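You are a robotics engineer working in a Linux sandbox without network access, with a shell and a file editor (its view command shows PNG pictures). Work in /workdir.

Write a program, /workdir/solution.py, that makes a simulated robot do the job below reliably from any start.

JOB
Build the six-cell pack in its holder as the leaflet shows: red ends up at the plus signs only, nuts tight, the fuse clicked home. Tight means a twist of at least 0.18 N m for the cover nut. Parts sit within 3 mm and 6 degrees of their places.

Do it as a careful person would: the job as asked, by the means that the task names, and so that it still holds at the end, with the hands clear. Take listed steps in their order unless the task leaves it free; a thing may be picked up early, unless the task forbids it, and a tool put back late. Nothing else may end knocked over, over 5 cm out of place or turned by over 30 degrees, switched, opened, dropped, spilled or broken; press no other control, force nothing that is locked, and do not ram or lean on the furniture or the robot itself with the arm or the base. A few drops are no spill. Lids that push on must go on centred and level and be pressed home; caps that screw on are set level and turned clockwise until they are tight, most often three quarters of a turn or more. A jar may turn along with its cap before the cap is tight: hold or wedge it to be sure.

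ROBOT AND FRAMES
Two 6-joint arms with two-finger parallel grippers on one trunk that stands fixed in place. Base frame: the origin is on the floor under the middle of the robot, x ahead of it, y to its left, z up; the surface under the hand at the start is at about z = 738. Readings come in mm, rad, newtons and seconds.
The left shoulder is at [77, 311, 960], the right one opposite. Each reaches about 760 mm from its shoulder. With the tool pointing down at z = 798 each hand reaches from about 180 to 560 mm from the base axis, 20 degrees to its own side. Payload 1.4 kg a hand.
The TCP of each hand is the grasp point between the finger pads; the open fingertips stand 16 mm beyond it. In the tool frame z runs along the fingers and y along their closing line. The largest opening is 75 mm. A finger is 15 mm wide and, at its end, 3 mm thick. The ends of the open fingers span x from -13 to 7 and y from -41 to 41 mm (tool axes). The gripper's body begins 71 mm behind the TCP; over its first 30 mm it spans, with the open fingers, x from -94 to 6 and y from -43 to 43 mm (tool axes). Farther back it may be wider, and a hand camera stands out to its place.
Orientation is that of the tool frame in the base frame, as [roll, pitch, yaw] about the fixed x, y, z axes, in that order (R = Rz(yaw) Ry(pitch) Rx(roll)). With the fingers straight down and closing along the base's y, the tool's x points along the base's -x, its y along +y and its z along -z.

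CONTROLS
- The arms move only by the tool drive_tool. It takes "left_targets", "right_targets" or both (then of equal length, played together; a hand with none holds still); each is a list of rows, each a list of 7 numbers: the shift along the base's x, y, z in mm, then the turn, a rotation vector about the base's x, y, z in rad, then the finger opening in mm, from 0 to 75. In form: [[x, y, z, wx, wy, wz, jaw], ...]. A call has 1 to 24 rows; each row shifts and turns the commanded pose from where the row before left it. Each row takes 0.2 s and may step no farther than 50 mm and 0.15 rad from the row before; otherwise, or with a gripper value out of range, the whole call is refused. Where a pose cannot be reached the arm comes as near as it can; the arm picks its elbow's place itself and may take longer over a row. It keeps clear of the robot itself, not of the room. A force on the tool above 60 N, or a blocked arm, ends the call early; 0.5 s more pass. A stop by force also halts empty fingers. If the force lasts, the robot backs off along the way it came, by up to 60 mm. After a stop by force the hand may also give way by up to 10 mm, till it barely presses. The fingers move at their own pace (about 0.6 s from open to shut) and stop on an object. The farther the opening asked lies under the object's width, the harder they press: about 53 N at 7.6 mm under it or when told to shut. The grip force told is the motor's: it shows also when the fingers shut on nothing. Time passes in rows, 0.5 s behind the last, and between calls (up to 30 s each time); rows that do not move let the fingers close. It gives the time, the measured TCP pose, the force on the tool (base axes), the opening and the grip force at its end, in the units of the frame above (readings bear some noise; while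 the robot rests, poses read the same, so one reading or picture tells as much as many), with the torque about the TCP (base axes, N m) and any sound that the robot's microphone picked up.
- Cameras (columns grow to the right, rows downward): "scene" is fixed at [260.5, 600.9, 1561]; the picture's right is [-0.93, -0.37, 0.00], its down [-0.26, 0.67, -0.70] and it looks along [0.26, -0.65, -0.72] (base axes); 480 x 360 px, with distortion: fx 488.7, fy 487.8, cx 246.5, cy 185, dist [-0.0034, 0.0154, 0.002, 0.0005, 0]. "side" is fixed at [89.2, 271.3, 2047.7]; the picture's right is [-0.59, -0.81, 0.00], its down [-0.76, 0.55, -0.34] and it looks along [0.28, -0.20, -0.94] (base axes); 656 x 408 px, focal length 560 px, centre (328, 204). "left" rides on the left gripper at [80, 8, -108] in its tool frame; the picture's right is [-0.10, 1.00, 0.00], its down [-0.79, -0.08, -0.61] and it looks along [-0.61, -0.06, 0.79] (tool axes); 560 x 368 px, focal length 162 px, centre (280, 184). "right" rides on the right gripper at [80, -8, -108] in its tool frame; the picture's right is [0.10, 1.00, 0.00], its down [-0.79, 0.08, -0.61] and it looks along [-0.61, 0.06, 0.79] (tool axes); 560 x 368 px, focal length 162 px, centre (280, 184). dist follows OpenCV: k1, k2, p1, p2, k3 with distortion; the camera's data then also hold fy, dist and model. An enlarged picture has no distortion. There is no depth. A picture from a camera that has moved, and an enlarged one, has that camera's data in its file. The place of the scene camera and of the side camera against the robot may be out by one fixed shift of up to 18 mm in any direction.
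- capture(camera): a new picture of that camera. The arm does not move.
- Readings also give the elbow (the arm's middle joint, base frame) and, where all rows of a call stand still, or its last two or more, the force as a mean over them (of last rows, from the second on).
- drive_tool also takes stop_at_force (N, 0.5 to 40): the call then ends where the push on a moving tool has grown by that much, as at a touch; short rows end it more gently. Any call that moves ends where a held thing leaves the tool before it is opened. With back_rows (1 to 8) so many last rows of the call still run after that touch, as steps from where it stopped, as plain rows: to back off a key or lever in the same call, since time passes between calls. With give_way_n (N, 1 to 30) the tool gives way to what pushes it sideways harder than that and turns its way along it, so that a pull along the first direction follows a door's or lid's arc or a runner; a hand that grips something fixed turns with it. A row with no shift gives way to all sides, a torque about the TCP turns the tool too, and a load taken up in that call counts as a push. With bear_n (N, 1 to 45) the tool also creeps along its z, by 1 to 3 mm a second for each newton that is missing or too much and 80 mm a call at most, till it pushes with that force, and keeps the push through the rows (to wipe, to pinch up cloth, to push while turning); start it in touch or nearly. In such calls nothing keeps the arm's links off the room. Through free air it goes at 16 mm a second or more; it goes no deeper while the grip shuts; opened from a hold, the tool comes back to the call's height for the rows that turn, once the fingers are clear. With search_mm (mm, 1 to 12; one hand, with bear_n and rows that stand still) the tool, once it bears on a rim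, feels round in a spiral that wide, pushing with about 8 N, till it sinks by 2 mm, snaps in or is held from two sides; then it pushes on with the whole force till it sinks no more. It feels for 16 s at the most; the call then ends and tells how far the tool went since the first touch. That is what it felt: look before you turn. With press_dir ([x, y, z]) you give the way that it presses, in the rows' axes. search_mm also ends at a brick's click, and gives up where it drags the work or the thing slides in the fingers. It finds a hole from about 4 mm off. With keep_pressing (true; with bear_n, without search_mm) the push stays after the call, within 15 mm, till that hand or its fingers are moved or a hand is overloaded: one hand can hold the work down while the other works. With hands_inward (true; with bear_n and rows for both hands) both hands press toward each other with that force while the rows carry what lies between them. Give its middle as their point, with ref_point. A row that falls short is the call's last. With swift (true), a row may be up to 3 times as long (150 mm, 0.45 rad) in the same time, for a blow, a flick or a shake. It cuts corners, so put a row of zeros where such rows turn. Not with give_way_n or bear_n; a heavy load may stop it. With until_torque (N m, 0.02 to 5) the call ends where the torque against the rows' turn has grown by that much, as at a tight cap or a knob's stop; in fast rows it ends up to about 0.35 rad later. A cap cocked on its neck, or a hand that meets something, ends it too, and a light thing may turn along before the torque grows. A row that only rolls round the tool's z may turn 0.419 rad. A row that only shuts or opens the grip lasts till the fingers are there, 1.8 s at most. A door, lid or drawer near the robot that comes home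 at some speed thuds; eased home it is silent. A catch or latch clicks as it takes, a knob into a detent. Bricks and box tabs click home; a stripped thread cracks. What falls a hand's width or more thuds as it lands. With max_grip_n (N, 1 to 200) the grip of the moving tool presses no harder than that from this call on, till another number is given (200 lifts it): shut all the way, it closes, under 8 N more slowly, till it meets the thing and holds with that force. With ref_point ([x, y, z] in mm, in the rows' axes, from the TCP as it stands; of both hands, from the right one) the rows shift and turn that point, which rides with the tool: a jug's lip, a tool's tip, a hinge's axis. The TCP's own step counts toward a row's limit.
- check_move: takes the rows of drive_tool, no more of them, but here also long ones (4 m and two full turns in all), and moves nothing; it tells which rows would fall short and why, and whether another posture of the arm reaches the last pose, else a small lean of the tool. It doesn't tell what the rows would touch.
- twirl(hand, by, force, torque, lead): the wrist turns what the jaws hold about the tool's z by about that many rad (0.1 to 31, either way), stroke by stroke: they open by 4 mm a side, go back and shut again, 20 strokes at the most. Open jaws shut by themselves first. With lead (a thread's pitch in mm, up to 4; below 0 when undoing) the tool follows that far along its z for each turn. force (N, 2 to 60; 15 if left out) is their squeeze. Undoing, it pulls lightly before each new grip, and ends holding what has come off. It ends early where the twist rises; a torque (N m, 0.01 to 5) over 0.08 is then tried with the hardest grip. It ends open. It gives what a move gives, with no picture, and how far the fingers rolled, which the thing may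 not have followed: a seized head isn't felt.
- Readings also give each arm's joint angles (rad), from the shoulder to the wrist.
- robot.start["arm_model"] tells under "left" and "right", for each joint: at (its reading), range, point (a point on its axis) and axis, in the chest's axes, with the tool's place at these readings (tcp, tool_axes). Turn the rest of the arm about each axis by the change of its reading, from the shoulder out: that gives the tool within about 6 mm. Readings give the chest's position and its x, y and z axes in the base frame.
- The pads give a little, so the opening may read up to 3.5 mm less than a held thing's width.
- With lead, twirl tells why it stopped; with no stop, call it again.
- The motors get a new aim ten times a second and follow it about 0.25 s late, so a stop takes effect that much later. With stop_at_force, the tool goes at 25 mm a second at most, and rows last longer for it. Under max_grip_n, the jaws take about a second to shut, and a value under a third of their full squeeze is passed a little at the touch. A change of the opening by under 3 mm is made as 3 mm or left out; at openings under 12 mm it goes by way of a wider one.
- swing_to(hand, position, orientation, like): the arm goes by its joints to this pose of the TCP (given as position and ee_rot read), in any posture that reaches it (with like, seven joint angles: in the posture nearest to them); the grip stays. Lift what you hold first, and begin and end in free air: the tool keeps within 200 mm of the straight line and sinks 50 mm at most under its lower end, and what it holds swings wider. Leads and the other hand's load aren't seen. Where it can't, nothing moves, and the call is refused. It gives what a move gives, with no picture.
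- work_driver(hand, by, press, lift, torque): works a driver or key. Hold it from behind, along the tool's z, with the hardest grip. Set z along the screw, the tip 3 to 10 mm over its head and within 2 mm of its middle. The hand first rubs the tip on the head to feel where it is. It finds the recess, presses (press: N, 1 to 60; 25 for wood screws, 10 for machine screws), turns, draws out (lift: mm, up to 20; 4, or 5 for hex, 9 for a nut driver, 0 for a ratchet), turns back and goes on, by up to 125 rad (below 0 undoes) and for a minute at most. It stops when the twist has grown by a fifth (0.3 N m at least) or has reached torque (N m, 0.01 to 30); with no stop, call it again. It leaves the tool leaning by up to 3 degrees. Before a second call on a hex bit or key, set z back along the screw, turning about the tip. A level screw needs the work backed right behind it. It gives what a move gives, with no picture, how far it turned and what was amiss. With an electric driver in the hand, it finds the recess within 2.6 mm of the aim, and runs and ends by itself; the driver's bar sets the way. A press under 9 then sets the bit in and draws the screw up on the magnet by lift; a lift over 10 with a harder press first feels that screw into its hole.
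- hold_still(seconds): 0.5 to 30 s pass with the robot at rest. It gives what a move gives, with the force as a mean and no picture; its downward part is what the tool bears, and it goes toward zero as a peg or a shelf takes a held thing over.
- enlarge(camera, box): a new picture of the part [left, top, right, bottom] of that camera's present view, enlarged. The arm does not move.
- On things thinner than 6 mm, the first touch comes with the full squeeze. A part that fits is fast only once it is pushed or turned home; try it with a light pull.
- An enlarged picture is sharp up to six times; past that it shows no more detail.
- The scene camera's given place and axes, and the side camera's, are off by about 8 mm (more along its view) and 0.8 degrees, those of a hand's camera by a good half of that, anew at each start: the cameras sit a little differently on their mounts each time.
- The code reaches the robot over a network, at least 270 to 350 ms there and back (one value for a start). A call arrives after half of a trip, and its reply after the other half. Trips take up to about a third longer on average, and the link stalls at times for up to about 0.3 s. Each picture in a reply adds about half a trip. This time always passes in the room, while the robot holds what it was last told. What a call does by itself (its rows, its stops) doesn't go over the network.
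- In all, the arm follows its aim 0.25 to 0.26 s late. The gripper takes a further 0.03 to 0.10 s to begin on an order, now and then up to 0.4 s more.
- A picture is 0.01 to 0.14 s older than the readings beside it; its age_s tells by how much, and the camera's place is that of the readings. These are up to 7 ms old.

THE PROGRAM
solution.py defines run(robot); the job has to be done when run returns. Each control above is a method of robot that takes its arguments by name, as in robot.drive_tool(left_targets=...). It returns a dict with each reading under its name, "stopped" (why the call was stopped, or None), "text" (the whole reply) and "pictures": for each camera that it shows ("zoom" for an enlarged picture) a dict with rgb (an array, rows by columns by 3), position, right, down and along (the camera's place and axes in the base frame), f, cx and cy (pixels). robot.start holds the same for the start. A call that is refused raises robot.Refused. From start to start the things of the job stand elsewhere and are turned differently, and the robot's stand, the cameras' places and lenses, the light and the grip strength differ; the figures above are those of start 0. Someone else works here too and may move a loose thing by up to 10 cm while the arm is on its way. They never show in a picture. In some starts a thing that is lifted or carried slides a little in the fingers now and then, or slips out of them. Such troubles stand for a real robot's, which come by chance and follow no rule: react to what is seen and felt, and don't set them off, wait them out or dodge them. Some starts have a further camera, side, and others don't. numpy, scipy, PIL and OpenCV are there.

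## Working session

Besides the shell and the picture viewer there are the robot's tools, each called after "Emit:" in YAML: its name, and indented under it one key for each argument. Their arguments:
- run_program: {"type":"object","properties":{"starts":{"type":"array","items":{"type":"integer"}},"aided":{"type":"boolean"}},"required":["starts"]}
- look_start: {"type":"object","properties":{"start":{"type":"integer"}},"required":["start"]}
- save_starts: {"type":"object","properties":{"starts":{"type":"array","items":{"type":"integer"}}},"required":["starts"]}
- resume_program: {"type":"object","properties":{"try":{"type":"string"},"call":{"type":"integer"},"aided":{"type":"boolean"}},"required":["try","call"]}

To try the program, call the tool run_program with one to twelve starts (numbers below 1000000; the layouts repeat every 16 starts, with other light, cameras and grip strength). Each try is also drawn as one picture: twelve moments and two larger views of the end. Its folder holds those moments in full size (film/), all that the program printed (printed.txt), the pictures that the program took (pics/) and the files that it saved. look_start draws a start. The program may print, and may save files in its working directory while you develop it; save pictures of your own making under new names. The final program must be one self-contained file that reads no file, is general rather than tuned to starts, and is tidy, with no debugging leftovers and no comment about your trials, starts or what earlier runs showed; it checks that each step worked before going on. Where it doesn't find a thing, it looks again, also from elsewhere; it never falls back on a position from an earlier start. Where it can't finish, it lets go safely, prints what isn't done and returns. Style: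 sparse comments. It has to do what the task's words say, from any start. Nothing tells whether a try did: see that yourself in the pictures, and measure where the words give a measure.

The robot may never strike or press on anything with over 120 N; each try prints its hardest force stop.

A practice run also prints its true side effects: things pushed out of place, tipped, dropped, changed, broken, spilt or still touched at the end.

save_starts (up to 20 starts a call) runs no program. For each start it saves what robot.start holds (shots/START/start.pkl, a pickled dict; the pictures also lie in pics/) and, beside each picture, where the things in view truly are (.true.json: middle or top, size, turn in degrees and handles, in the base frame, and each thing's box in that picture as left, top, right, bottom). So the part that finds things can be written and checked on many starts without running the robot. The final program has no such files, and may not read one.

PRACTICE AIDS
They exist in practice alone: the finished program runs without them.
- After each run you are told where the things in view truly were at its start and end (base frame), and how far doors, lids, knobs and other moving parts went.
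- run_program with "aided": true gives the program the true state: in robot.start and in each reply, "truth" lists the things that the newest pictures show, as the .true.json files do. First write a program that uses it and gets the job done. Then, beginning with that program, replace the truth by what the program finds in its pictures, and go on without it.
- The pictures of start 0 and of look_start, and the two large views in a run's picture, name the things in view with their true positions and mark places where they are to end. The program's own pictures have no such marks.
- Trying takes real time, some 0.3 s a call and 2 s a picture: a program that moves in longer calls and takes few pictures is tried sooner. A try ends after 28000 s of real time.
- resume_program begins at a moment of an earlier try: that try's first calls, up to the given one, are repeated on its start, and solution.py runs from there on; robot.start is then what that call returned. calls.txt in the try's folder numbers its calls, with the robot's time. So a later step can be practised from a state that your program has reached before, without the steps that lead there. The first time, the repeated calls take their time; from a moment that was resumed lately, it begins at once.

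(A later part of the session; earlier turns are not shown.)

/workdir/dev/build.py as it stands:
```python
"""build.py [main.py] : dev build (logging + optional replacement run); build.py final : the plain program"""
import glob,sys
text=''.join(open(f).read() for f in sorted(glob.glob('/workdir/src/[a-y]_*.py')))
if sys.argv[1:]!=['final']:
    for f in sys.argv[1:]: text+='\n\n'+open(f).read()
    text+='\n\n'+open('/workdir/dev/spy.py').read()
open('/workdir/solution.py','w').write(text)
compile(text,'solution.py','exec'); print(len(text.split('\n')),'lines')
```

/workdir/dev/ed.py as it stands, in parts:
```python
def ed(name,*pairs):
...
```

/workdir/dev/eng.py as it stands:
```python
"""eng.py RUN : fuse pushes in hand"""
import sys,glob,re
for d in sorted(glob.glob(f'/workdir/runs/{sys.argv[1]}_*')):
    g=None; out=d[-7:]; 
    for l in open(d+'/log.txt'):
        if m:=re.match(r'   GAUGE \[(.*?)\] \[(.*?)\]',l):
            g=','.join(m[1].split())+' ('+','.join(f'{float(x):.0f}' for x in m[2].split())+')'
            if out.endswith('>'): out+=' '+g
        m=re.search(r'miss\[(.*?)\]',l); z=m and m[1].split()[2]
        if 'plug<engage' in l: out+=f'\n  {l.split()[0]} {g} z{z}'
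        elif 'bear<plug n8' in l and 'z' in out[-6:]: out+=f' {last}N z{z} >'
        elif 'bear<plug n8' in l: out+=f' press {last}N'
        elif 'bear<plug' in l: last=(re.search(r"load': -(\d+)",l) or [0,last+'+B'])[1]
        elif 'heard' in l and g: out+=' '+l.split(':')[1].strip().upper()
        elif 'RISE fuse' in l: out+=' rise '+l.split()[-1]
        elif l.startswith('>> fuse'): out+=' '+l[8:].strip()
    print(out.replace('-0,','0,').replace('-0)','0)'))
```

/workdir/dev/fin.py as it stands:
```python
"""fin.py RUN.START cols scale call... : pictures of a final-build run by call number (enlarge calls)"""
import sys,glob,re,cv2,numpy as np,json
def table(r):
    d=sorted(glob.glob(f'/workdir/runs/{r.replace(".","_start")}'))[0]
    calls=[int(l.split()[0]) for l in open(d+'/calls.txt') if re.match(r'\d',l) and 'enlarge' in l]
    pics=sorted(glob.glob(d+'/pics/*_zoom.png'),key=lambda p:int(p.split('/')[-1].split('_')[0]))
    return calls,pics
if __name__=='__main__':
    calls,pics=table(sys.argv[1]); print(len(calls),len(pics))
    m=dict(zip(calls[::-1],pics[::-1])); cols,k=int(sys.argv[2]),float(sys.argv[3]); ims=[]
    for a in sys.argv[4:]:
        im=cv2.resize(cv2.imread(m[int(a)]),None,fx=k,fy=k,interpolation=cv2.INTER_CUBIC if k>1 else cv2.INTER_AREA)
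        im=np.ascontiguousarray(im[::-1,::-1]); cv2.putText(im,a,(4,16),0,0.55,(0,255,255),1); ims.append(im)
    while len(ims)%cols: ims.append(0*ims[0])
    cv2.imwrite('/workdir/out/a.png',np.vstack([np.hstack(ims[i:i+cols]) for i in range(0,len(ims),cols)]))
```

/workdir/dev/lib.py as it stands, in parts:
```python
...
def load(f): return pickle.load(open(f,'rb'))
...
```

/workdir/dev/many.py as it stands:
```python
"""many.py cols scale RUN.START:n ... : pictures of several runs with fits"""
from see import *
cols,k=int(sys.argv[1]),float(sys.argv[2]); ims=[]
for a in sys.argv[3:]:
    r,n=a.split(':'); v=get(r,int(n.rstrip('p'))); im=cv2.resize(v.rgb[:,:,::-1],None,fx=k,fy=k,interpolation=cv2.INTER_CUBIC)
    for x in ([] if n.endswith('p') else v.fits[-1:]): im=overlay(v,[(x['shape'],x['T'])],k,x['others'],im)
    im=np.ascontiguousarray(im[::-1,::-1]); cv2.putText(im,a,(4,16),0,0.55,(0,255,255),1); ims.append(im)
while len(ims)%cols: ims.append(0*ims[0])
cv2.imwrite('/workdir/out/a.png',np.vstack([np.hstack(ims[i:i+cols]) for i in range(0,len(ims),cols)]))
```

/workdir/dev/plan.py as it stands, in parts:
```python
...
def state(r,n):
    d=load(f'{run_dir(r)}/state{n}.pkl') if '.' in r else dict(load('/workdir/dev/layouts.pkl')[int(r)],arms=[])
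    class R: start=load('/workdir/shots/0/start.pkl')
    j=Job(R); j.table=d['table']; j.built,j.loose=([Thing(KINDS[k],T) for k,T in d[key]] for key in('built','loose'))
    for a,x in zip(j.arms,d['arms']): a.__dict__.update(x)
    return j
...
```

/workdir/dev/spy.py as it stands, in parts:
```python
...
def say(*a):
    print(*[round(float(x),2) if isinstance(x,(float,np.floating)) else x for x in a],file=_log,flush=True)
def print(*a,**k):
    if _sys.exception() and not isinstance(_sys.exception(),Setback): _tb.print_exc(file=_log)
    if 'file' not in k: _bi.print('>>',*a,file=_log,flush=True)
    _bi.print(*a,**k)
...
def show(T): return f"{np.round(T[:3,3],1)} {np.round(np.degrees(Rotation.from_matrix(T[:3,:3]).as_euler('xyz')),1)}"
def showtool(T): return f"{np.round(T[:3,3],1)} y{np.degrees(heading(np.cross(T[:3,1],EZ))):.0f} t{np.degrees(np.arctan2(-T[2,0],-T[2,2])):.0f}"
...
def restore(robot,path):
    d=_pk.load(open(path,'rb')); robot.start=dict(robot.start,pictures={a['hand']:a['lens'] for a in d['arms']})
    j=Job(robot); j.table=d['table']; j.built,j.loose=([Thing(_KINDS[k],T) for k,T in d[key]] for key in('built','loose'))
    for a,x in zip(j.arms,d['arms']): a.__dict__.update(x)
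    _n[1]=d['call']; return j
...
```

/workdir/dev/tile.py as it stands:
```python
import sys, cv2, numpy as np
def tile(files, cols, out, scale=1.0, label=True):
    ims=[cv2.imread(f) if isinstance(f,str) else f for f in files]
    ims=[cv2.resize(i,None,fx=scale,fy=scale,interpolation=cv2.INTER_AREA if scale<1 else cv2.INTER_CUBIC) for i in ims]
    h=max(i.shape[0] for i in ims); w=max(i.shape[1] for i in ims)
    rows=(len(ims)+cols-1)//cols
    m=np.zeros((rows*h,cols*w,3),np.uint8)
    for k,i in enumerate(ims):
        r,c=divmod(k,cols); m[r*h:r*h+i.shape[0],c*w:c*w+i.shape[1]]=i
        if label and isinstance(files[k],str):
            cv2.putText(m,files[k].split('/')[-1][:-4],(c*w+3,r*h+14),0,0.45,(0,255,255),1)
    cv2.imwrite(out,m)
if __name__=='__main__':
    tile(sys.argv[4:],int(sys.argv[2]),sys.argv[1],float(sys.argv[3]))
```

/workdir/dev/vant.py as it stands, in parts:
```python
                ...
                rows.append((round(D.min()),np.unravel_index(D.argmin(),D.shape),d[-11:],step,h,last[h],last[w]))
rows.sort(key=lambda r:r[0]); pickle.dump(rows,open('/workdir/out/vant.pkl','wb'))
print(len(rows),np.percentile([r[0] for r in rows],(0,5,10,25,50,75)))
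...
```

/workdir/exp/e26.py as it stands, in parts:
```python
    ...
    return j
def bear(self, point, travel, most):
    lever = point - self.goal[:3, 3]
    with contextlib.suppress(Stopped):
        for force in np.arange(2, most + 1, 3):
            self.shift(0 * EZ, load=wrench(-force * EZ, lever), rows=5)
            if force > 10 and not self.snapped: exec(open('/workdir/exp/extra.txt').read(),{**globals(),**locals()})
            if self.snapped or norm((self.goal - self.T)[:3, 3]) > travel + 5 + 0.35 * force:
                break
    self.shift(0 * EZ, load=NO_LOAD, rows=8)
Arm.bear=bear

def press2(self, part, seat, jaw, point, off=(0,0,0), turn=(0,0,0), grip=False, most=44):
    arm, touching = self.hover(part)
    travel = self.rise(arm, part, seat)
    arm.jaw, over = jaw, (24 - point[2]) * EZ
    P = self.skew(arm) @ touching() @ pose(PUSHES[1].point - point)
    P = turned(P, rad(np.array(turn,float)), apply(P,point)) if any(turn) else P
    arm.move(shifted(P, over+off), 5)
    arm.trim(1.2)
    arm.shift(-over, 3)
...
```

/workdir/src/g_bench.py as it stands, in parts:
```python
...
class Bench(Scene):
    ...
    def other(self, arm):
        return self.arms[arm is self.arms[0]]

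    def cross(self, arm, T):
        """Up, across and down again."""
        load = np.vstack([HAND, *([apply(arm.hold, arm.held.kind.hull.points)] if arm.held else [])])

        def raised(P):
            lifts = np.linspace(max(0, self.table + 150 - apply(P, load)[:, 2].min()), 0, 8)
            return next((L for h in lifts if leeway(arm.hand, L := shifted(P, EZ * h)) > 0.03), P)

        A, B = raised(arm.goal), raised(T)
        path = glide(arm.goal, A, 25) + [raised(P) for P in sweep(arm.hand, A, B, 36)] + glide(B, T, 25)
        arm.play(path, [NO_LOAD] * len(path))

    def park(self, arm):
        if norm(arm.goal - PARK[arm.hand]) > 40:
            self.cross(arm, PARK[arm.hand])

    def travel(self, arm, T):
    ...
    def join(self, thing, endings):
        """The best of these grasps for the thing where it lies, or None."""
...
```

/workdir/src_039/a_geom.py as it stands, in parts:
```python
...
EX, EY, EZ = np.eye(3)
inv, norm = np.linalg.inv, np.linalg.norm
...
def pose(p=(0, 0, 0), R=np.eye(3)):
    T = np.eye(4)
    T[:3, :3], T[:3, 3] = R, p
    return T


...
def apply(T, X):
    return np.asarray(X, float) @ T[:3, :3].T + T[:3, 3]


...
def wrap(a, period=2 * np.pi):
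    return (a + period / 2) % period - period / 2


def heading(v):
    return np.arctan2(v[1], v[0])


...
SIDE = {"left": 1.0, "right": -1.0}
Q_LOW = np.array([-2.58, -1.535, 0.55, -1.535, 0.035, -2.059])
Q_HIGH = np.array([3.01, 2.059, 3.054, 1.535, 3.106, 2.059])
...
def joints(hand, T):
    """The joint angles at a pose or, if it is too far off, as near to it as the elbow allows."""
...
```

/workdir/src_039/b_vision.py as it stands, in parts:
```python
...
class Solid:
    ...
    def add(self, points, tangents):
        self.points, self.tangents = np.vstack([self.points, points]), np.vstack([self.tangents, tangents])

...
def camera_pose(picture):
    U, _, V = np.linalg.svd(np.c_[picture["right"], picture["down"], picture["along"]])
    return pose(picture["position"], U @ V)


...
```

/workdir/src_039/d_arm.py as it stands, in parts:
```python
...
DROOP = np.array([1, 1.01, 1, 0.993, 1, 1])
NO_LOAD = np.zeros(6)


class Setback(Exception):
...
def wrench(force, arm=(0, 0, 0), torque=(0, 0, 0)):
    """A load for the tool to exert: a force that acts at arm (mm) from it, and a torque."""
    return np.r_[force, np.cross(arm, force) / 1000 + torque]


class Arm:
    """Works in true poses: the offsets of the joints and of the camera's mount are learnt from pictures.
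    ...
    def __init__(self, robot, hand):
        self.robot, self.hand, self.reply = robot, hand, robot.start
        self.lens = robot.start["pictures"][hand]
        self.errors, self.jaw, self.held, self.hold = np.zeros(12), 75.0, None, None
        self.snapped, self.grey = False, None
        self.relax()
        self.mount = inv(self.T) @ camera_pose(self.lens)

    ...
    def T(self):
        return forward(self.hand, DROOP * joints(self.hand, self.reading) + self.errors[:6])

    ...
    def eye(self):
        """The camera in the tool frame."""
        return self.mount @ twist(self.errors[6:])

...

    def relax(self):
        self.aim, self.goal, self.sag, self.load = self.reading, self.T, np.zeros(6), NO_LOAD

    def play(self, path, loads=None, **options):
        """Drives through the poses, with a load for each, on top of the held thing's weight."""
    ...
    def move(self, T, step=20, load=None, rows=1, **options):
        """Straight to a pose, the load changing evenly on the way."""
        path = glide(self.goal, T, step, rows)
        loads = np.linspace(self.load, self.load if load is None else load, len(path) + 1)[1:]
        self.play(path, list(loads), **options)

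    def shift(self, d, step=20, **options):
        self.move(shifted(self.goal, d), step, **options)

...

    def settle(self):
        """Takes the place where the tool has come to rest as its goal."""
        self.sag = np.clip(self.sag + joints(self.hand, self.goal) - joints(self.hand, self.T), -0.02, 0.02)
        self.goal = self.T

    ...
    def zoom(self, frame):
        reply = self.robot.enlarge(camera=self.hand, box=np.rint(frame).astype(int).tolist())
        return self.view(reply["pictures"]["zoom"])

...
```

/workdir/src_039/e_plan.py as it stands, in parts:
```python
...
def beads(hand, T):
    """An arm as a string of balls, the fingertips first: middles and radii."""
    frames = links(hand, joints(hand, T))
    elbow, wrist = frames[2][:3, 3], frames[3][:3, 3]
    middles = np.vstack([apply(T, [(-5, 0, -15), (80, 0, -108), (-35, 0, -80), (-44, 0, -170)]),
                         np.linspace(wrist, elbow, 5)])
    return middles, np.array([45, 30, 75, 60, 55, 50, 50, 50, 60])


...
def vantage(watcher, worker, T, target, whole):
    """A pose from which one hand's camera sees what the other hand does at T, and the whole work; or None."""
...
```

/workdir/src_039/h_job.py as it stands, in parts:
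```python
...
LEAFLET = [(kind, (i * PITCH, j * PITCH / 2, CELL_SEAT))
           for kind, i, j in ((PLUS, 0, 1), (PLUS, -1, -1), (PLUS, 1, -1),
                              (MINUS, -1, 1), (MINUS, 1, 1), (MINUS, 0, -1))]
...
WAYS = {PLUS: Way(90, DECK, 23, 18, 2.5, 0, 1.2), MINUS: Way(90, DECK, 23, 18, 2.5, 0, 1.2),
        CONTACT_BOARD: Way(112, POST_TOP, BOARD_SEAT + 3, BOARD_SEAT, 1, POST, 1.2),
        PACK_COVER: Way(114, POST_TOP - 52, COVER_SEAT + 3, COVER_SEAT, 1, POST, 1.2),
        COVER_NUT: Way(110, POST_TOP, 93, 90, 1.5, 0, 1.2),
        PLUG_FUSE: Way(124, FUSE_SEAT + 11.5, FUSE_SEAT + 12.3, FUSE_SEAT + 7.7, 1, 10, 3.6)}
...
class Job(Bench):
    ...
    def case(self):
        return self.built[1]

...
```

```bash
cd /workdir/dev && cat plan.py | head -30; cat > vant2.py <<'E'
from plan import *
import lib
rows=load('/workdir/out/vant.pkl'); G=vantage.__globals__; b0=G['beads']; seen=set(); ch=0
for r in rows:
    run=r[2].strip('/').replace('_start','.'); key=(int(run.split('.')[1])%16,r[3])
    if key in seen: continue
    seen.add(key); j=state(run,r[3]); A={a.hand:a for a in j.arms}; w=A[r[4]]; k=j.other(w)
    kind,place=LEAFLET[r[3]]
    whole=np.vstack([j.built[0].corners,apply(j.case.T@pose((*place[:2],WAYS[kind].clear)),kind.hull.points[::20])]); target=apply(j.case.T,(place[0],0,92))
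    out=[]
    for extra in (0,np.array([0,5,5,5,15,20,20,20,15])):
        G['beads']=lambda h,T:(b0(h,T)[0],b0(h,T)[1])
        G['apart']=lambda a,b:(norm(a[0][:, None] - b[0], axis=2) - (a[1]+extra)[:, None] - b[1]-extra).min()
        P=vantage(w,k,r[6],target,whole)
        if P is None: out.append(None); continue
        ray=target-apply(P,w.eye[:3,3]); own=target-apply(r[6],k.eye[:3,3])
        out.append((round(norm(ray)),round(np.degrees(wrap(heading(ray)-heading(own),2*np.pi)))))
    if out[0]!=out[1]: print(key,out,end='; ')
print(len(seen))
E
python vant2.py
```

```text
"""plan.py RUN.START step... : dry run of the planner on a saved state"""
from see import *
KINDS={k.name:k for k in list(globals().values()) if isinstance(k,Kind)}
def showtool(T): return f"{np.round(T[:3,3]).astype(int)} y{np.degrees(heading(np.cross(T[:3,1],EZ))):.0f} t{np.degrees(np.arctan2(-T[2,0],-T[2,2])):.0f}"
def sp(p): return p and f"{p.arm.hand} {p.ease:.2f} w{p.width}{' RELAY'*bool(p.then)} sw{np.degrees(p.swivel):.0f} x{apply(p.grasp,PINCH)[0]:.0f} {showtool(p.start@p.grasp)} -> {showtool(p.goal@p.grasp)}"
def state(r,n):
    d=load(f'{run_dir(r)}/state{n}.pkl') if '.' in r else dict(load('/workdir/dev/layouts.pkl')[int(r)],arms=[])
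    class R: start=load('/workdir/shots/0/start.pkl')
    j=Job(R); j.table=d['table']; j.built,j.loose=([Thing(KINDS[k],T) for k,T in d[key]] for key in('built','loose'))
    for a,x in zip(j.arms,d['arms']): a.__dict__.update(x)
    return j
def dry(j,n,quiet=False):
    kind,(x,y,z)=LEAFLET[n]; got=[]
    def pick(t,p): got.append(t); quiet or print('  ',n,t.kind.name,sp(p)); p.arm.held=t; p.arm.hold=inv(p.grasp)
    def down(a,T): a.held.T=T
    j.pick,j.set_down,j.travel=pick,down,lambda *a:0
    p=j.fetch(kind,[j.case.T@pose((x,y,FUSE_SEAT if kind is PLUG_FUSE else WAYS[kind].stop))@S for S in kind.turns]); t=got[-1]; j.loose.remove(t); j.built.append(t); t.T=j.case.T@pose((x,y,z)); return p,len(got)
if __name__=='__main__':
    for n in map(int,sys.argv[2:]): t=time.time(); dry(state(sys.argv[1],n),n); print(f'{time.time()-t:.1f}s')
(9, 8) [(340, -47), (340, -57)]; (9, 7) [(280, -128), (340, -128)]; (8, 7) [(340, -44), (340, -54)]; (1, 7) [(280, 138), (340, 128)]; (10, 7) [(280, 134), (340, 134)]; (4, 9) [(280, 130), (340, 130)]; (0, 6) [(280, -138), (340, -128)]; (5, 7) [(280, -128), (280, -138)]; (0, 9) [(280, -130), (340, -130)]; (5, 6) [(280, 130), (340, 130)]; (2, 6) [(280, -137), (340, -127)]; (9, 6) [(280, -136), (340, -126)]; (2, 7) [(280, -126), (340, -126)]; (5, 8) [(280, 130), (340, 130)]; (11, 10) [(280, -70), (340, -60)]; (7, 9) [(280, -131), (340, -131)]; (11, 9) [(280, -132), (340, -132)]; (12, 6) [(280, -131), (340, -131)]; (8, 10) [(280, -66), (340, -66)]; (3, 6) [(280, 127), (340, 127)]; (1, 0) [(280, 110), (340, 50)]; (10, 6) [(280, 135), (340, 135)]; (13, 7) [(280, 127), (280, 137)]; (15, 8) [(280, -127), (340, -127)]; (1, 10) [(280, 69), (280, 79)]; (9, 10) [(280, -67), (340, -67)]; (7, 10) [(280, -90), (340, -70)]; (9, 1) [(280, -66), (340, -56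)]; (3, 10) [(280, 94), (340, 64)]; (6, 10) [(280, 66), (340, 66)]; (10, 10) [(280, -73), (340, -63)]; (13, 8) [(280, 132), (340, 132)]; (14, 6) [(280, 129), (340, 129)]; (6, 9) [(280, 124), (340, 134)]; (0, 10) [(280, -78), (340, -68)]; (10, 8) [(280, -128), (340, -128)]; (15, 1) [(280, -61), (340, -51)]; (5, 1) [(230, -117), (340, -47)]; 96
```

```bash
cd /workdir/dev && diff -rq ../src ../src_039; cat ed.py; sed -i 's/np.array(\[0,5,5,5,15,20,20,20,15\])/np.array([0,0,0,0,5,10,10,10,0])/' vant2.py && python vant2.py
```

```text
def ed(name,*pairs):
    import glob
    f=glob.glob(f'/workdir/src/{name}_*.py')[0] if len(name)==1 else '/workdir/'+name; s=open(f).read()
    for a,b in zip(pairs[::2],pairs[1::2]):
        if isinstance(a,tuple):
            i=s.index(a[0]); j=s.index(a[1],i+1) if a[1] else len(s); s=s[:i]+b+s[j:]
        else:
            assert s.count(a)==1,(s.count(a),a); s=s.replace(a,b)
    open(f,'w').write(s)
96
```

```bash
cd /workdir && for s in 107 110; do echo; echo $s; awk '/^[0-9]/{k=substr($4,1,1); if(k==p){n++}else{ if(p=="e"&&n>=12) printf "PANO@%s ",$1; n=1;p=k}}' runs/039_start$s/calls.txt; done
```

```text
107
PANO@15 PANO@369 PANO@656 PANO@697 PANO@720 
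110
PANO@15 PANO@382 PANO@622 
```

```bash
cd /workdir/dev && sed -i 's/np.array(\[0,0,0,0,5,10,10,10,0\])/np.array([0,0,0,0,0,20,20,20,0])/' vant2.py && python vant2.py; python - <<'E'
from lib import *
from fin import table
import json
calls,pics=table('039.107'); m=dict(zip(calls,pics))
st=load('/workdir/shots/0/start.pkl')
class R: start=st
A={h:Arm(R,h) for h in SIDE}
print(' '.join(l.split()[0]+l.split()[3][0] for l in open('/workdir/runs/039_start107/calls.txt') if l[0].isdigit() and (340<int(l.split()[0])<360 or 625<int(l.split()[0])<735)))
for c in calls:
    if 630<c<735:
        j=json.load(open(m[c].replace('.png','.json'))); h=j.get('camera',j.get('name'))
        C=camera_pose(j); T=C@inv(A['right'].mount)
        s=f"{np.round(T[:3,3])} y{np.degrees(heading(np.cross(T[:3,1],EZ))):.0f} t{np.degrees(np.arctan2(-T[2,0],-T[2,2])):.0f}"
        if s!=globals().get('last'): print(c,h,s)
        last=s
E
```

```text
(9, 8) [(340, -47), (340, -57)]; 96
341e 342e 343d 344d 345d 346e 347e 348d 349d 350d 351d 352e 353e 354d 355d 356d 357e 358e 359e 626d 627d 628d 629d 630d 631d 632d 633d 634e 635e 636d 637d 638d 639e 640e 641d 642d 643d 644e 645e 646e 647e 648e 649e 650e 651e 652e 653e 654e 655e 656d 657d 658d 659e 660e 661e 662d 663d 664d 665d 666d 667d 668d 669d 670d 671d 672d 673d 674d 675d 676d 677d 678d 679d 680e 681e 682d 683d 684d 685e 686e 687e 688e 689e 690e 691e 692e 693e 694e 695e 696e 697d 698d 699d 700d 701d 702d 703e 704e 705d 706d 707d 708e 709e 710e 711e 712e 713e 714e 715e 716e 717e 718e 719e 720d 721d 722d 723e 724e 725e 726d 727d 728d 729d 730d 731d 732d 733d 734d
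634 None [488. -86. 848.] y95 t21
639 None [512. -55. 887.] y2 t19
644 None [ 311.  225. 1054.] y-22 t20
650 None [ 304. -232. 1057.] y12 t18
659 None [509. -57. 864.] y98 t25
680 None [535. -39. 882.] y2 t19
685 None [ 310.  225. 1055.] y-22 t20
691 None [ 326. -217. 1051.] y12 t19
703 None [514. -51. 891.] y3 t19
708 None [ 312.  224. 1053.] y-22 t20
714 None [ 304. -229. 1054.] y13 t19
723 None [512. -53. 868.] y99 t25
```

```bash
cd /workdir && awk '/^[0-9]/ && (($1>352&&$1<372)||($1>592&&$1<612)){printf "%s%s ",$1,substr($4,1,1)}' runs/039_start110/calls.txt; python dev/fin.py 039.107 3 0.9 346 347 353 634 635 640; cp out/a.png out/b.png
```

```text
353e 354e 355d 356d 357d 358e 359e 360d 361d 362d 363d 364d 365e 366e 367d 368d 369d 370e 371e 593d 594d 595d 596d 597d 598d 599e 600e 601d 602d 603d 604e 605e 606d 607d 608d 609d 610e 611e 316 316
```

View /workdir/out/b.png

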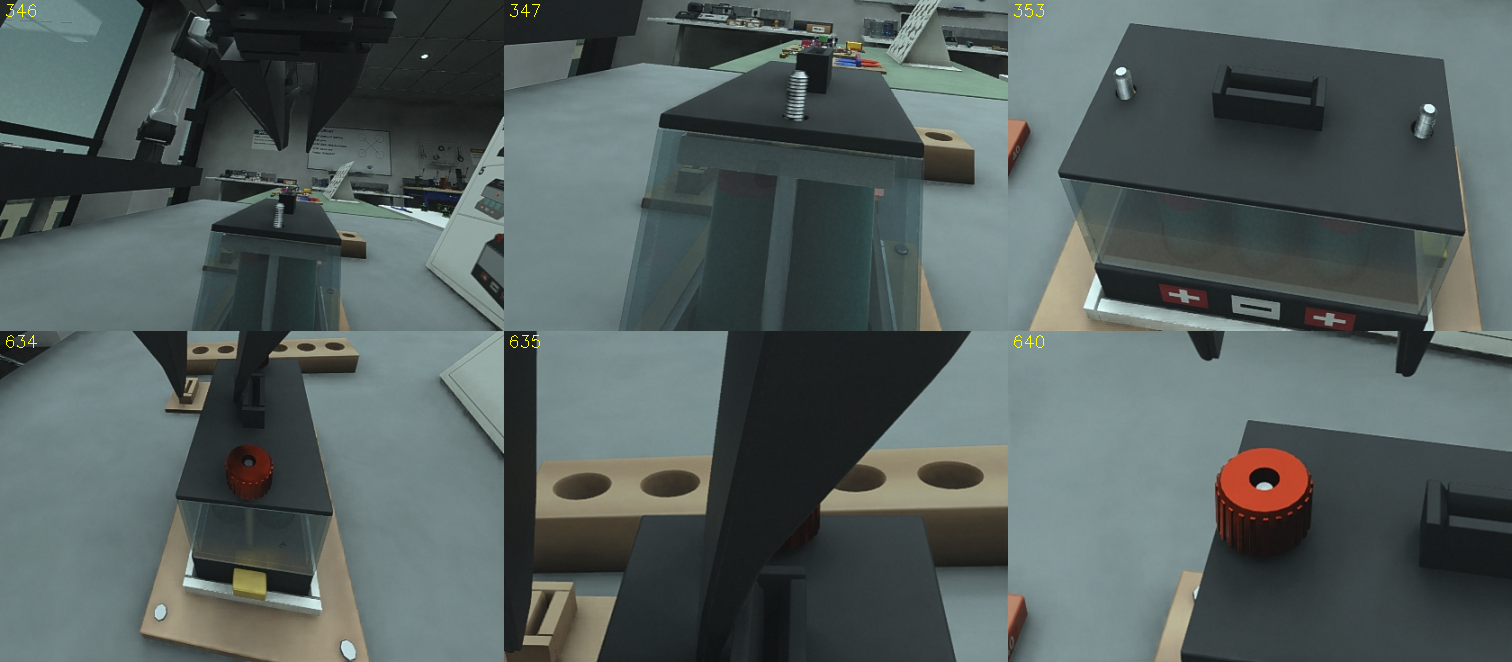

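```bash
cd /workdir/dev && python - <<'E'
from ed import ed
ed('d',
'''    def relax(self):
        self.aim, self.goal, self.sag, self.load = self.reading, self.T, np.zeros(6), NO_LOAD
''',
'''    def relax(self, adrift=False):
        """Takes the tool's place as the commanded one. adrift: that is in doubt, as the tool may be held or laden."""
        self.aim, self.goal, self.sag, self.load, self.adrift = self.reading, self.T, np.zeros(6), NO_LOAD, adrift
''',
'''            self.relax()
            raise Stopped''','''            self.relax(adrift=True)
            raise Stopped''',
('    def bear(self','    def settle'),
'''    def bear(self, point, travel, most):
        """Pushes down at a point, harder and harder, until something snaps or the tool has gone too far.

        A stop leaves the command where the tool was read under load, which is deeper than it reads afterwards.
        """
        lever, force = point - self.goal[:3, 3], 2
        while force <= most:
            strained = self.reading
            try:
                self.shift(0 * EZ, load=wrench(-force * EZ, lever), rows=5)
            except Stopped:
                self.aim = strained
                break
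            if self.snapped or norm((self.goal - self.T)[:3, 3]) > travel + 5 + 0.35 * force:
                break
            force += 3 if norm((self.aim - self.reading)[:3, 3]) < STRETCH else 9
        self.shift(0 * EZ, load=NO_LOAD, rows=8)

''',
'''NO_LOAD = np.zeros(6)
''','''NO_LOAD = np.zeros(6)
STRETCH = 185  # mm between aim and tool; a little more, and the arm counts as blocked
''')
ed('g','''        arm.play(path, [NO_LOAD] * len(path))

    def park''','''        arm.play(path, [NO_LOAD] * len(path))
        if arm.adrift:
            arm.relax(adrift=bool(arm.held))
            arm.move(T)

    def park''')
ed('e','[45, 30, 75, 60, 55, 50, 50, 50, 60]','[45, 30, 75, 60, 55, 70, 70, 70, 60]')
E
cd ..; cat exp/e21.py; python dev/build.py exp/e21.py
```

```text
MOST=1150
1880 lines
```

Emit:
run_program:
  starts: [105,107,110,56]
  aided: true

```text
start 105: the program ran to its end; ended at 1405 s after 774 calls; force stops 0; side effects: none; picture: runs/047_start105/film.png
truly, at the start (base frame, mm): round cell middle [470.0, 75.0, 773.0], turned 178.0 degrees; round cell middle [541.0, 72.0, 773.0], turned 178.0 degrees; round cell middle [409.0, 112.0, 767.0], turned 104.0 degrees; round cell middle [613.0, 70.0, 773.0], turned 178.0 degrees; round cell middle [550.0, 138.0, 767.0], turned -98.0 degrees; round cell middle [649.0, 68.0, 773.0], turned 178.0 degrees; contact board middle [358.0, -176.0, 736.0], turned 173.0 degrees; pack cover middle [663.0, -62.0, 765.0], turned 131.0 degrees; cover nut middle [584.0, -272.0, 738.0], turned -161.0 degrees; cover nut middle [547.0, -358.0, 738.0], turned 167.0 degrees; plug-in fuse middle [344.0, -59.0, 736.0], turned -110.0 degrees; fuse block middle [480.0, -4.0, 741.0], turned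 -95.0 degrees; cell block middle [559.0, 72.0, 745.0], turned -2.0 degrees; cell case middle [548.0, -140.0, 789.0], turned -95.0 degrees
truly, at the end (base frame, mm): round cell middle [539.0, -110.0, 780.0], turned -139.0 degrees; round cell middle [564.0, -112.0, 780.0], turned 175.0 degrees; round cell middle [562.0, -137.0, 780.0], turned 73.0 degrees; round cell middle [559.0, -161.0, 780.0], turned 176.0 degrees; round cell middle [534.0, -159.0, 780.0], turned -135.0 degrees; round cell middle [537.0, -135.0, 780.0], turned 143.0 degrees; contact board middle [550.0, -136.0, 819.0], turned -95.0 degrees; pack cover middle [550.0, -135.0, 804.0], turned -95.0 degrees; cover nut middle [553.0, -90.0, 832.0], turned -138.0 degrees; cover nut middle [545.0, -182.0, 832.0], turned -177.0 degrees; plug-in fuse middle [550.0, -135.0, 843.0], turned 85.0 degrees; cell case middle [549.0, -140.0, 789.0], turned -95.0 degrees; video antenna middle [568.0, 685.0, 775.0], turned -95.0 degrees
The pack is built.

start 107: the program ran to its end; ended at 1272 s after 723 calls; force stops 0; side effects: none; picture: runs/047_start107/film.png
truly, at the start (base frame, mm): round cell middle [300.0, 87.0, 770.0], turned -2.0 degrees; round cell middle [516.0, 109.0, 776.0], turned 180.0 degrees; round cell middle [534.0, 211.0, 770.0], turned 4.0 degrees; round cell middle [588.0, 109.0, 776.0], turned 180.0 degrees; round cell middle [632.0, -38.0, 770.0], turned 175.0 degrees; round cell middle [624.0, 108.0, 776.0], turned 180.0 degrees; contact board middle [362.0, -155.0, 739.0], turned -56.0 degrees; pack cover middle [618.0, -136.0, 768.0], turned -96.0 degrees; cover nut middle [418.0, -256.0, 741.0], turned 55.0 degrees; cover nut middle [455.0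, -352.0, 741.0], turned 65.0 degrees; plug-in fuse middle [541.0, 39.0, 739.0], turned 0.0 degrees; cell case middle [509.0, -101.0, 792.0], turned -93.0 degrees; fuse block middle [436.0, 32.0, 744.0], turned -93.0 degrees; video antenna middle [501.0, 724.0, 778.0], turned -93.0 degrees; cell block middle [534.0, 109.0, 748.0], turned 0.0 degrees
truly, at the end (base frame, mm): round cell middle [522.0, -97.0, 783.0], turned -36.0 degrees; round cell middle [523.0, -72.0, 783.0], turned 146.0 degrees; round cell middle [499.0, -71.0, 783.0], turned 30.0 degrees; round cell middle [521.0, -121.0, 783.0], turned 167.0 degrees; round cell middle [496.0, -120.0, 783.0], turned 159.0 degrees; round cell middle [498.0, -96.0, 783.0], turned 163.0 degrees; contact board middle [510.0, -96.0, 822.0], turned -93.0 degrees; pack cover middle [510.0, -97.0, 807.0], turned -93.0 degrees; cover nut middle [507.0, -142.0, 834.0], turned 53.0 degrees; cover nut middle [512.0, -50.0, 834.0], turned 93.0 degrees; plug-in fuse middle [510.0, -96.0, 846.0], turned 87.0 degrees; video antenna middle [501.0, 724.0, 778.0], turned -93.0 degrees; cell block middle [529.0, 110.0, 748.0], turned 0.0 degrees; cell case middle [509.0, -101.0, 792.0], turned -93.0 degrees; fuse block middle [436.0, 32.0, 744.0], turned -93.0 degrees
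fuse: the fuse is not as it was seen
The pack is built.

start 110: the program ran to its end; ended at 1406 s after 785 calls; force stops 0; side effects: none; picture: runs/047_start110/film.png
truly, at the start (base frame, mm): round cell middle [331.0, 293.0, 778.0], turned 117.0 degrees; round cell middle [538.0, 255.0, 784.0], turned -175.0 degrees; round cell middle [381.0, 253.0, 778.0], turned -29.0 degrees; round cell middle [609.0, 261.0, 784.0], turned -175.0 degrees; round cell middle [536.0, 322.0, 778.0], turned -127.0 degrees; round cell middle [645.0, 264.0, 784.0], turned -175.0 degrees; contact board middle [355.0, 135.0, 747.0], turned -143.0 degrees; pack cover middle [670.0, 145.0, 776.0], turned -68.0 degrees; cover nut middle [471.0, -22.0, 749.0], turned 40.0 degrees; cover nut middle [587.0, -203.0, 749.0], turned -144.0 degrees; plug-in fuse middle [387.0, 179.0, 756.0], turned 91.0 degrees; fuse block middle [479.0, 157.0, 752.0], turned -86.0 degrees; cell case middle [569.0, 34.0, 800.0], turned -86.0 degrees; cell block middle [556.0, 257.0, 756.0], turned 5.0 degrees
truly, at the end (base frame, mm): round cell middle [558.0, 13.0, 791.0], turned 123.0 degrees; round cell middle [579.0, 64.0, 791.0], turned 155.0 degrees; round cell middle [554.0, 61.0, 791.0], turned -29.0 degrees; round cell middle [583.0, 15.0, 791.0], turned 108.0 degrees; round cell middle [581.0, 39.0, 791.0], turned -148.0 degrees; round cell middle [556.0, 37.0, 791.0], turned 154.0 degrees; contact board middle [569.0, 38.0, 830.0], turned -85.0 degrees; pack cover middle [569.0, 39.0, 815.0], turned -85.0 degrees; cover nut middle [572.0, -8.0, 843.0], turned -1.0 degrees; cover nut middle [564.0, 84.0, 843.0], turned -159.0 degrees; plug-in fuse middle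 [569.0, 39.0, 854.0], turned 95.0 degrees; cell block middle [551.0, 257.0, 756.0], turned 5.0 degrees; fuse block middle [479.0, 157.0, 752.0], turned -86.0 degrees
fuse: the fuse is not as it was seen
The pack is built.

start 56: the program ran to its end; ended at 1480 s after 891 calls; force stops 0; side effects: none; picture: runs/047_start56/film.png
truly, at the start (base frame, mm): round cell middle [438.0, 266.0, 777.0], turned -130.0 degrees; round cell middle [561.0, 208.0, 783.0], turned -179.0 degrees; round cell middle [543.0, 297.0, 777.0], turned 48.0 degrees; round cell middle [633.0, 209.0, 783.0], turned -179.0 degrees; round cell middle [443.0, 108.0, 777.0], turned 21.0 degrees; round cell middle [669.0, 210.0, 783.0], turned -179.0 degrees; contact board middle [421.0, -33.0, 746.0], turned 87.0 degrees; pack cover middle [469.0, -314.0, 776.0], turned -115.0 degrees; cover nut middle [628.0, -126.0, 748.0], turned 27.0 degrees; cover nut middle [526.0, -184.0, 748.0], turned 72.0 degrees; plug-in fuse middle [485.0, -30.0, 747.0], turned 28.0 degrees; fuse block middle [507.0, 105.0, 751.0], turned -89.0 degrees; cell block middle [579.0, 208.0, 755.0], turned 1.0 degrees; cell case middle [589.0, -23.0, 799.0], turned -89.0 degrees
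truly, at the end (base frame, mm): round cell middle [577.0, 7.0, 790.0], turned -116.0 degrees; round cell middle [601.0, 7.0, 790.0], turned 148.0 degrees; round cell middle [578.0, -43.0, 790.0], turned 19.0 degrees; round cell middle [602.0, -42.0, 790.0], turned 149.0 degrees; round cell middle [601.0, -18.0, 790.0], turned -12.0 degrees; round cell middle [577.0, -18.0, 790.0], turned 150.0 degrees; contact board middle [590.0, -19.0, 829.0], turned -89.0 degrees; pack cover middle [589.0, -17.0, 815.0], turned -89.0 degrees; cover nut middle [589.0, 28.0, 842.0], turned -54.0 degrees; cover nut middle [590.0, -64.0, 842.0], turned 53.0 degrees; plug-in fuse middle [589.0, -18.0, 853.0], turned 89.0 degrees; cell block middle [574.0, 209.0, 755.0], turned 1.0 degrees; fuse block middle [507.0, 105.0, 751.0], turned -89.0 degrees
The pack is built.
```

```bash
cd /workdir; awk '/^[0-9]/{ if($1>590&&$1<740) printf "%s%s:%.1f ",$1,substr($4,1,1),$2-p; p=$2}' runs/039_start107/calls.txt; echo; python dev/eng.py 047; grep -v "^  @" runs/047_start107/log.txt | awk '/STEP 9/{f=1} /STEP 10/{f=0} f' | grep "tighten\|cross<travel" | cut -c1-170 | head -12; cd dev; python - <<'E'
from lib import *
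from fin import table
import json
calls,pics=table('039.107'); m=dict(zip(calls,pics))
class R: start=load('/workdir/shots/0/start.pkl')
A={h:Arm(R,h) for h in SIDE}
for c in calls:
    if 585<c<636:
        j=json.load(open(m[c].replace('.png','.json')))
        C=camera_pose(j); T=C@inv(A['right'].mount)
        s=f"{np.round(T[:3,3])} y{np.degrees(heading(np.cross(T[:3,1],EZ))):.0f} t{np.degrees(np.arctan2(-T[2,0],-T[2,2])):.0f} {joints('right',T)}"
        if s!=globals().get('last'): print(c,s)
        last=s
print(Q_LOW,Q_HIGH)
E
```

```text
591d:1.2 592d:7.6 593d:1.2 594d:5.4 595d:1.3 596d:5.2 597d:1.2 598d:5.4 599d:1.2 600d:5.2 601d:1.2 602d:5.4 603d:1.3 604d:7.6 605d:1.2 606d:5.4 607e:0.3 608e:0.8 609e:0.6 610d:1.5 611d:1.0 612d:1.0 613d:1.0 614d:1.3 615d:6.0 616d:1.2 617d:5.4 618d:1.2 619d:5.2 620d:1.2 621d:5.5 622d:1.2 623d:5.2 624d:1.2 625d:5.5 626d:1.2 627d:5.2 628d:2.1 629d:5.5 630d:1.3 631d:5.2 632d:1.2 633d:5.6 634e:0.3 635e:0.9 636d:5.8 637d:1.6 638d:6.2 639e:0.3 640e:1.0 641d:4.5 642d:1.4 643d:3.2 644e:0.3 645e:0.5 646e:0.4 647e:0.5 648e:0.4 649e:0.5 650e:0.4 651e:0.5 652e:0.4 653e:0.5 654e:0.4 655e:0.5 656d:4.0 657d:4.4 658d:6.0 659e:0.3 660e:0.8 661e:0.6 662d:2.5 663d:1.0 664d:1.1 665d:1.0 666d:1.2 667d:6.5 668d:1.2 669d:5.5 670d:1.2 671d:5.2 672d:1.2 673d:5.4 674d:1.2 675d:5.4 676d:2.0 677d:5.6 678d:1.0 679d:6.1 680e:0.3 681e:1.0 682d:4.5 683d:1.4 684d:3.2 685e:0.3 686e:0.5 687e:0.4 688e:0.5 689e:0.4 690e:0.5 691e:0.4 692e:0.5 693e:0.4 694e:0.5 695e:0.4 696e:0.5 697d:4.0 698d:4.2 699d:2.8 700d:5.7 701d:1.0 702d:5.9 703e:0.3 704e:1.0 705d:4.5 706d:1.4 707d:3.2 708e:0.3 709e:0.5 710e:0.4 711e:0.5 712e:0.5 713e:0.4 714e:0.5 715e:0.4 716e:0.5 717e:0.4 718e:0.5 719e:0.5 720d:3.9 721d:4.2 722d:6.0 723e:0.3 724e:0.8 725e:0.6 726d:2.4 727d:1.0 728d:1.0 729d:1.1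 730d:1.4 731d:7.2 732d:1.1 733d:5.4 734d:1.2 735d:5.3 736d:1.0 737d:5.4 738d:1.4 739d:5.2 
tart105
  #729 -1.4,0.7,107.2 (0,0,0) z8.1 20N z6.6 > -1.8,0.6,102.8 (1,0,0) rise 5.59 rise 7.1 SNAP press 29N rise 1.6
tart107 the fuse is not as it was seen
  #707 -0.5,-0.5,105.9 (0,0,0) z7.9 SNAP press 20N rise 1.3
tart110 the fuse is not as it was seen
  #769 0.5,-0.6,106.4 (0,0,-1) z8.1 SNAP press 20N rise 2.36
start56
  #844 -1.8,-0.8,106.3 (-1,0,1) z8.1 20N z5.3 > -1.5,-0.8,101.5 (0,0,0) rise 5.35 rise 4.76 SNAP press 26N rise 0.66
#482 r cross<travel n25 [ 453.1 -351.9  808.7] y-0 t25 miss[-0.9  1.6  2.5] F[1 0 0] M[0.02 0.06 0.03] w37.5/0 
#483 r cross<travel n1 [ 453.1 -351.9  808.7] y-0 t25 miss[ 0.7 -0.2 -0. ] F[-6  0  1] M[-0.06 -0.08  0.06] w37.5/0 
#494 r cross<travel n21 [510.1 -52.7 875.7] y58 t25 miss[-1.5  1.8  0.9] F[2 1 1] M[-0.05  0.01 -0.02] w15.8/55 
#519 r cross<travel n12 [513.2 -55.9 876.6] y96 t25 miss[-2.4 -0.5 -7.3] F[6 2 0] M[-0.01  0.03  0.03] w28.8/0 
#523 r tighten<finish n6 [512.5 -55.2 851.6] y96 t25 miss[-1.9 -0.5 -1.9] F[4 1 2] M[ 0.05 -0.01  0.02] w28.8/0 
#524 r trim<tighten n1 [512.5 -55.2 851.6] y96 t25 miss[-1.   0.2 -2.1] F[-6 -2  0] M[ 0.08 -0.03  0.02] w28.8/0 
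#525 r trim<tighten n1 [512.5 -55.2 851.6] y96 t25 miss[ 0.5 -0.   0.6] F[-1  0  0] M[0.07 0.   0.01] w28.8/0 
#526 r tighten<finish grip 0 F[-2  0  1] M[ 0.02  0.11 -0.03] w16.2/56
#527 r tighten<finish n22 [507.9 -47.4 851.6] y-36 t25 miss[ 0.9 -0.8  1.2] F[-3 -3  1] M[-0.28  0.11  0.08] w16.2/56 {'until_torque': 0.3, 'load': -1.5}
#528 r tighten<finish grip 29 F[-3 -2  0] M[-0.02 -0.02  0.1 ] w29.2/0
#529 r tighten<finish n23 [512.5 -55.2 851.6] y96 t25 miss[0.7 0.1 3. ] F[-11  -4  -2] M[-0.03  0.02 -0.04] w29.2/0 
#530 r tighten<finish grip 0 F[-1  0  0] M[-0.03  0.04 -0.01] w16.5/56
607 [513. -49. 847.] y98 t27 [ 0.44  0.98  0.9   1.1   1.13 -1.24]
634 [488. -86. 848.] y95 t21 [ 0.42  0.98  0.9   1.26  1.19 -1.22]
[-2.58 -1.53  0.55 -1.53  0.04 -2.06] [3.01 2.06 3.05 1.53 3.11 2.06]
```

```bash
cd /workdir && cat > exp/e27.py <<'E'
def run(robot):
    say(robot.start['text'])
    j=restore(robot,'/workdir/runs/047_start107/state9.pkl')
    r=[a for a in j.arms if a.hand=='right'][0]; r.relax(); say(showtool(r.T),show(r.T))
    r.zoom(np.array([140,92,420,276]))
E
python dev/build.py exp/e27.py
```

```text
1884 lines
```

Emit:
resume_program:
  try: "039_start107"
  call: 628
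  aided: true

```text
start 107: the program ran to its end; ended at 1124 s after 1 calls; force stops 0; side effects: cp cover is still touched; cp nut1 is still touched; picture: runs/048_start107/film.png
truly, at the start (base frame, mm): round cell middle [300.0, 87.0, 770.0], turned -2.0 degrees; round cell middle [516.0, 109.0, 776.0], turned 180.0 degrees; round cell middle [534.0, 211.0, 770.0], turned 4.0 degrees; round cell middle [588.0, 109.0, 776.0], turned 180.0 degrees; round cell middle [632.0, -38.0, 770.0], turned 175.0 degrees; round cell middle [624.0, 108.0, 776.0], turned 180.0 degrees; contact board middle [362.0, -155.0, 739.0], turned -56.0 degrees; pack cover middle [618.0, -136.0, 768.0], turned -96.0 degrees; cover nut middle [418.0, -256.0, 741.0], turned 55.0 degrees; cover nut middle [455.0, -352.0, 741.0], turned 65.0 degrees; plug-in fuse middle [541.0, 39.0, 739.0], turned 0.0 degrees; cell case middle [509.0, -101.0, 792.0], turned -93.0 degrees; fuse block middle [436.0, 32.0, 744.0], turned -93.0 degrees; video antenna middle [501.0, 724.0, 778.0], turned -93.0 degrees; cell block middle [534.0, 109.0, 748.0], turned 0.0 degrees
truly, at the end (base frame, mm): round cell middle [523.0, -96.0, 783.0], turned -36.0 degrees; round cell middle [524.0, -72.0, 783.0], turned 176.0 degrees; round cell middle [499.0, -71.0, 783.0], turned 30.0 degrees; round cell middle [522.0, -121.0, 783.0], turned 143.0 degrees; round cell middle [497.0, -119.0, 783.0], turned 156.0 degrees; round cell middle [498.0, -95.0, 783.0], turned 145.0 degrees; contact board middle [511.0, -96.0, 822.0], turned -93.0 degrees; pack cover middle [511.0, -96.0, 807.0], turned -93.0 degrees; cover nut middle [508.0, -142.0, 834.0], turned 63.0 degrees; cover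 nut middle [513.0, -50.0, 836.0], turned 72.0 degrees; plug-in fuse middle [541.0, 39.0, 739.0], turned 0.0 degrees; cell case middle [510.0, -101.0, 792.0], turned -93.0 degrees; fuse block middle [436.0, 32.0, 744.0], turned -93.0 degrees; cell block middle [529.0, 110.0, 748.0], turned 0.0 degrees; leaflet middle [786.0, -154.0, 868.0], turned -100.0 degrees; video antenna middle [501.0, 724.0, 778.0], turned -93.0 degrees
```

Emit:
resume_program:
  try: "039_start107"
  call: 676
  aided: true

```text
start 107: the simulator could not run this start; take another
```

```bash
cd /workdir && grep -hv "^left_\|^chest" runs/048_start107/log.txt runs/049_start107/log.txt; cd dev; python many.py 2 1 $(for r in 048 049; do echo $r.107:$(ls ../runs/${r}_start107/v | grep png | sed 's/^0*//; s/.png/p/'); done)
```

```text
time: 1123.4
right_position: [491.9, -68.5, 847.9]
right_ee_rot: [-3.025, 0.402, 2.599]
right_contact_force: [0.1, -0.7, 2.0]
right_mean force: [-0.48, -0.64, 2.25]
right_torque: [0.08, -0.06, -0.06]
right_width: 28.8
right_grip_force: 0.1
right_joint angles: [0.553, 0.972, 0.0, 0.909, 1.18, 1.981, 1.105]
right_elbow: [263.1, -175.2, 1109.1]
right joints allow a turn about the tool's z of: [0.873, -3.316]
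[494.2 -68.5 850.9] y-36 t24 [494.2 -68.5 850.9] [-174.4   24.2  146.2]
calls 481 real 0.87 cpu 1.14grep: runs/049_start107/log.txt: No such file or directory
ls: cannot access '../runs/049_start107/v': No such file or directory
Traceback (most recent call last):
  File "/workdir/dev/many.py", line 5, in <module>
    r,n=a.split(':'); v=get(r,int(n.rstrip('p'))); im=cv2.resize(v.rgb[:,:,::-1],None,fx=k,fy=k,interpolation=cv2.INTER_CUBIC)
                              ~~~^^^^^^^^^^^^^^^
ValueError: invalid literal for int() with base 10: ''
```

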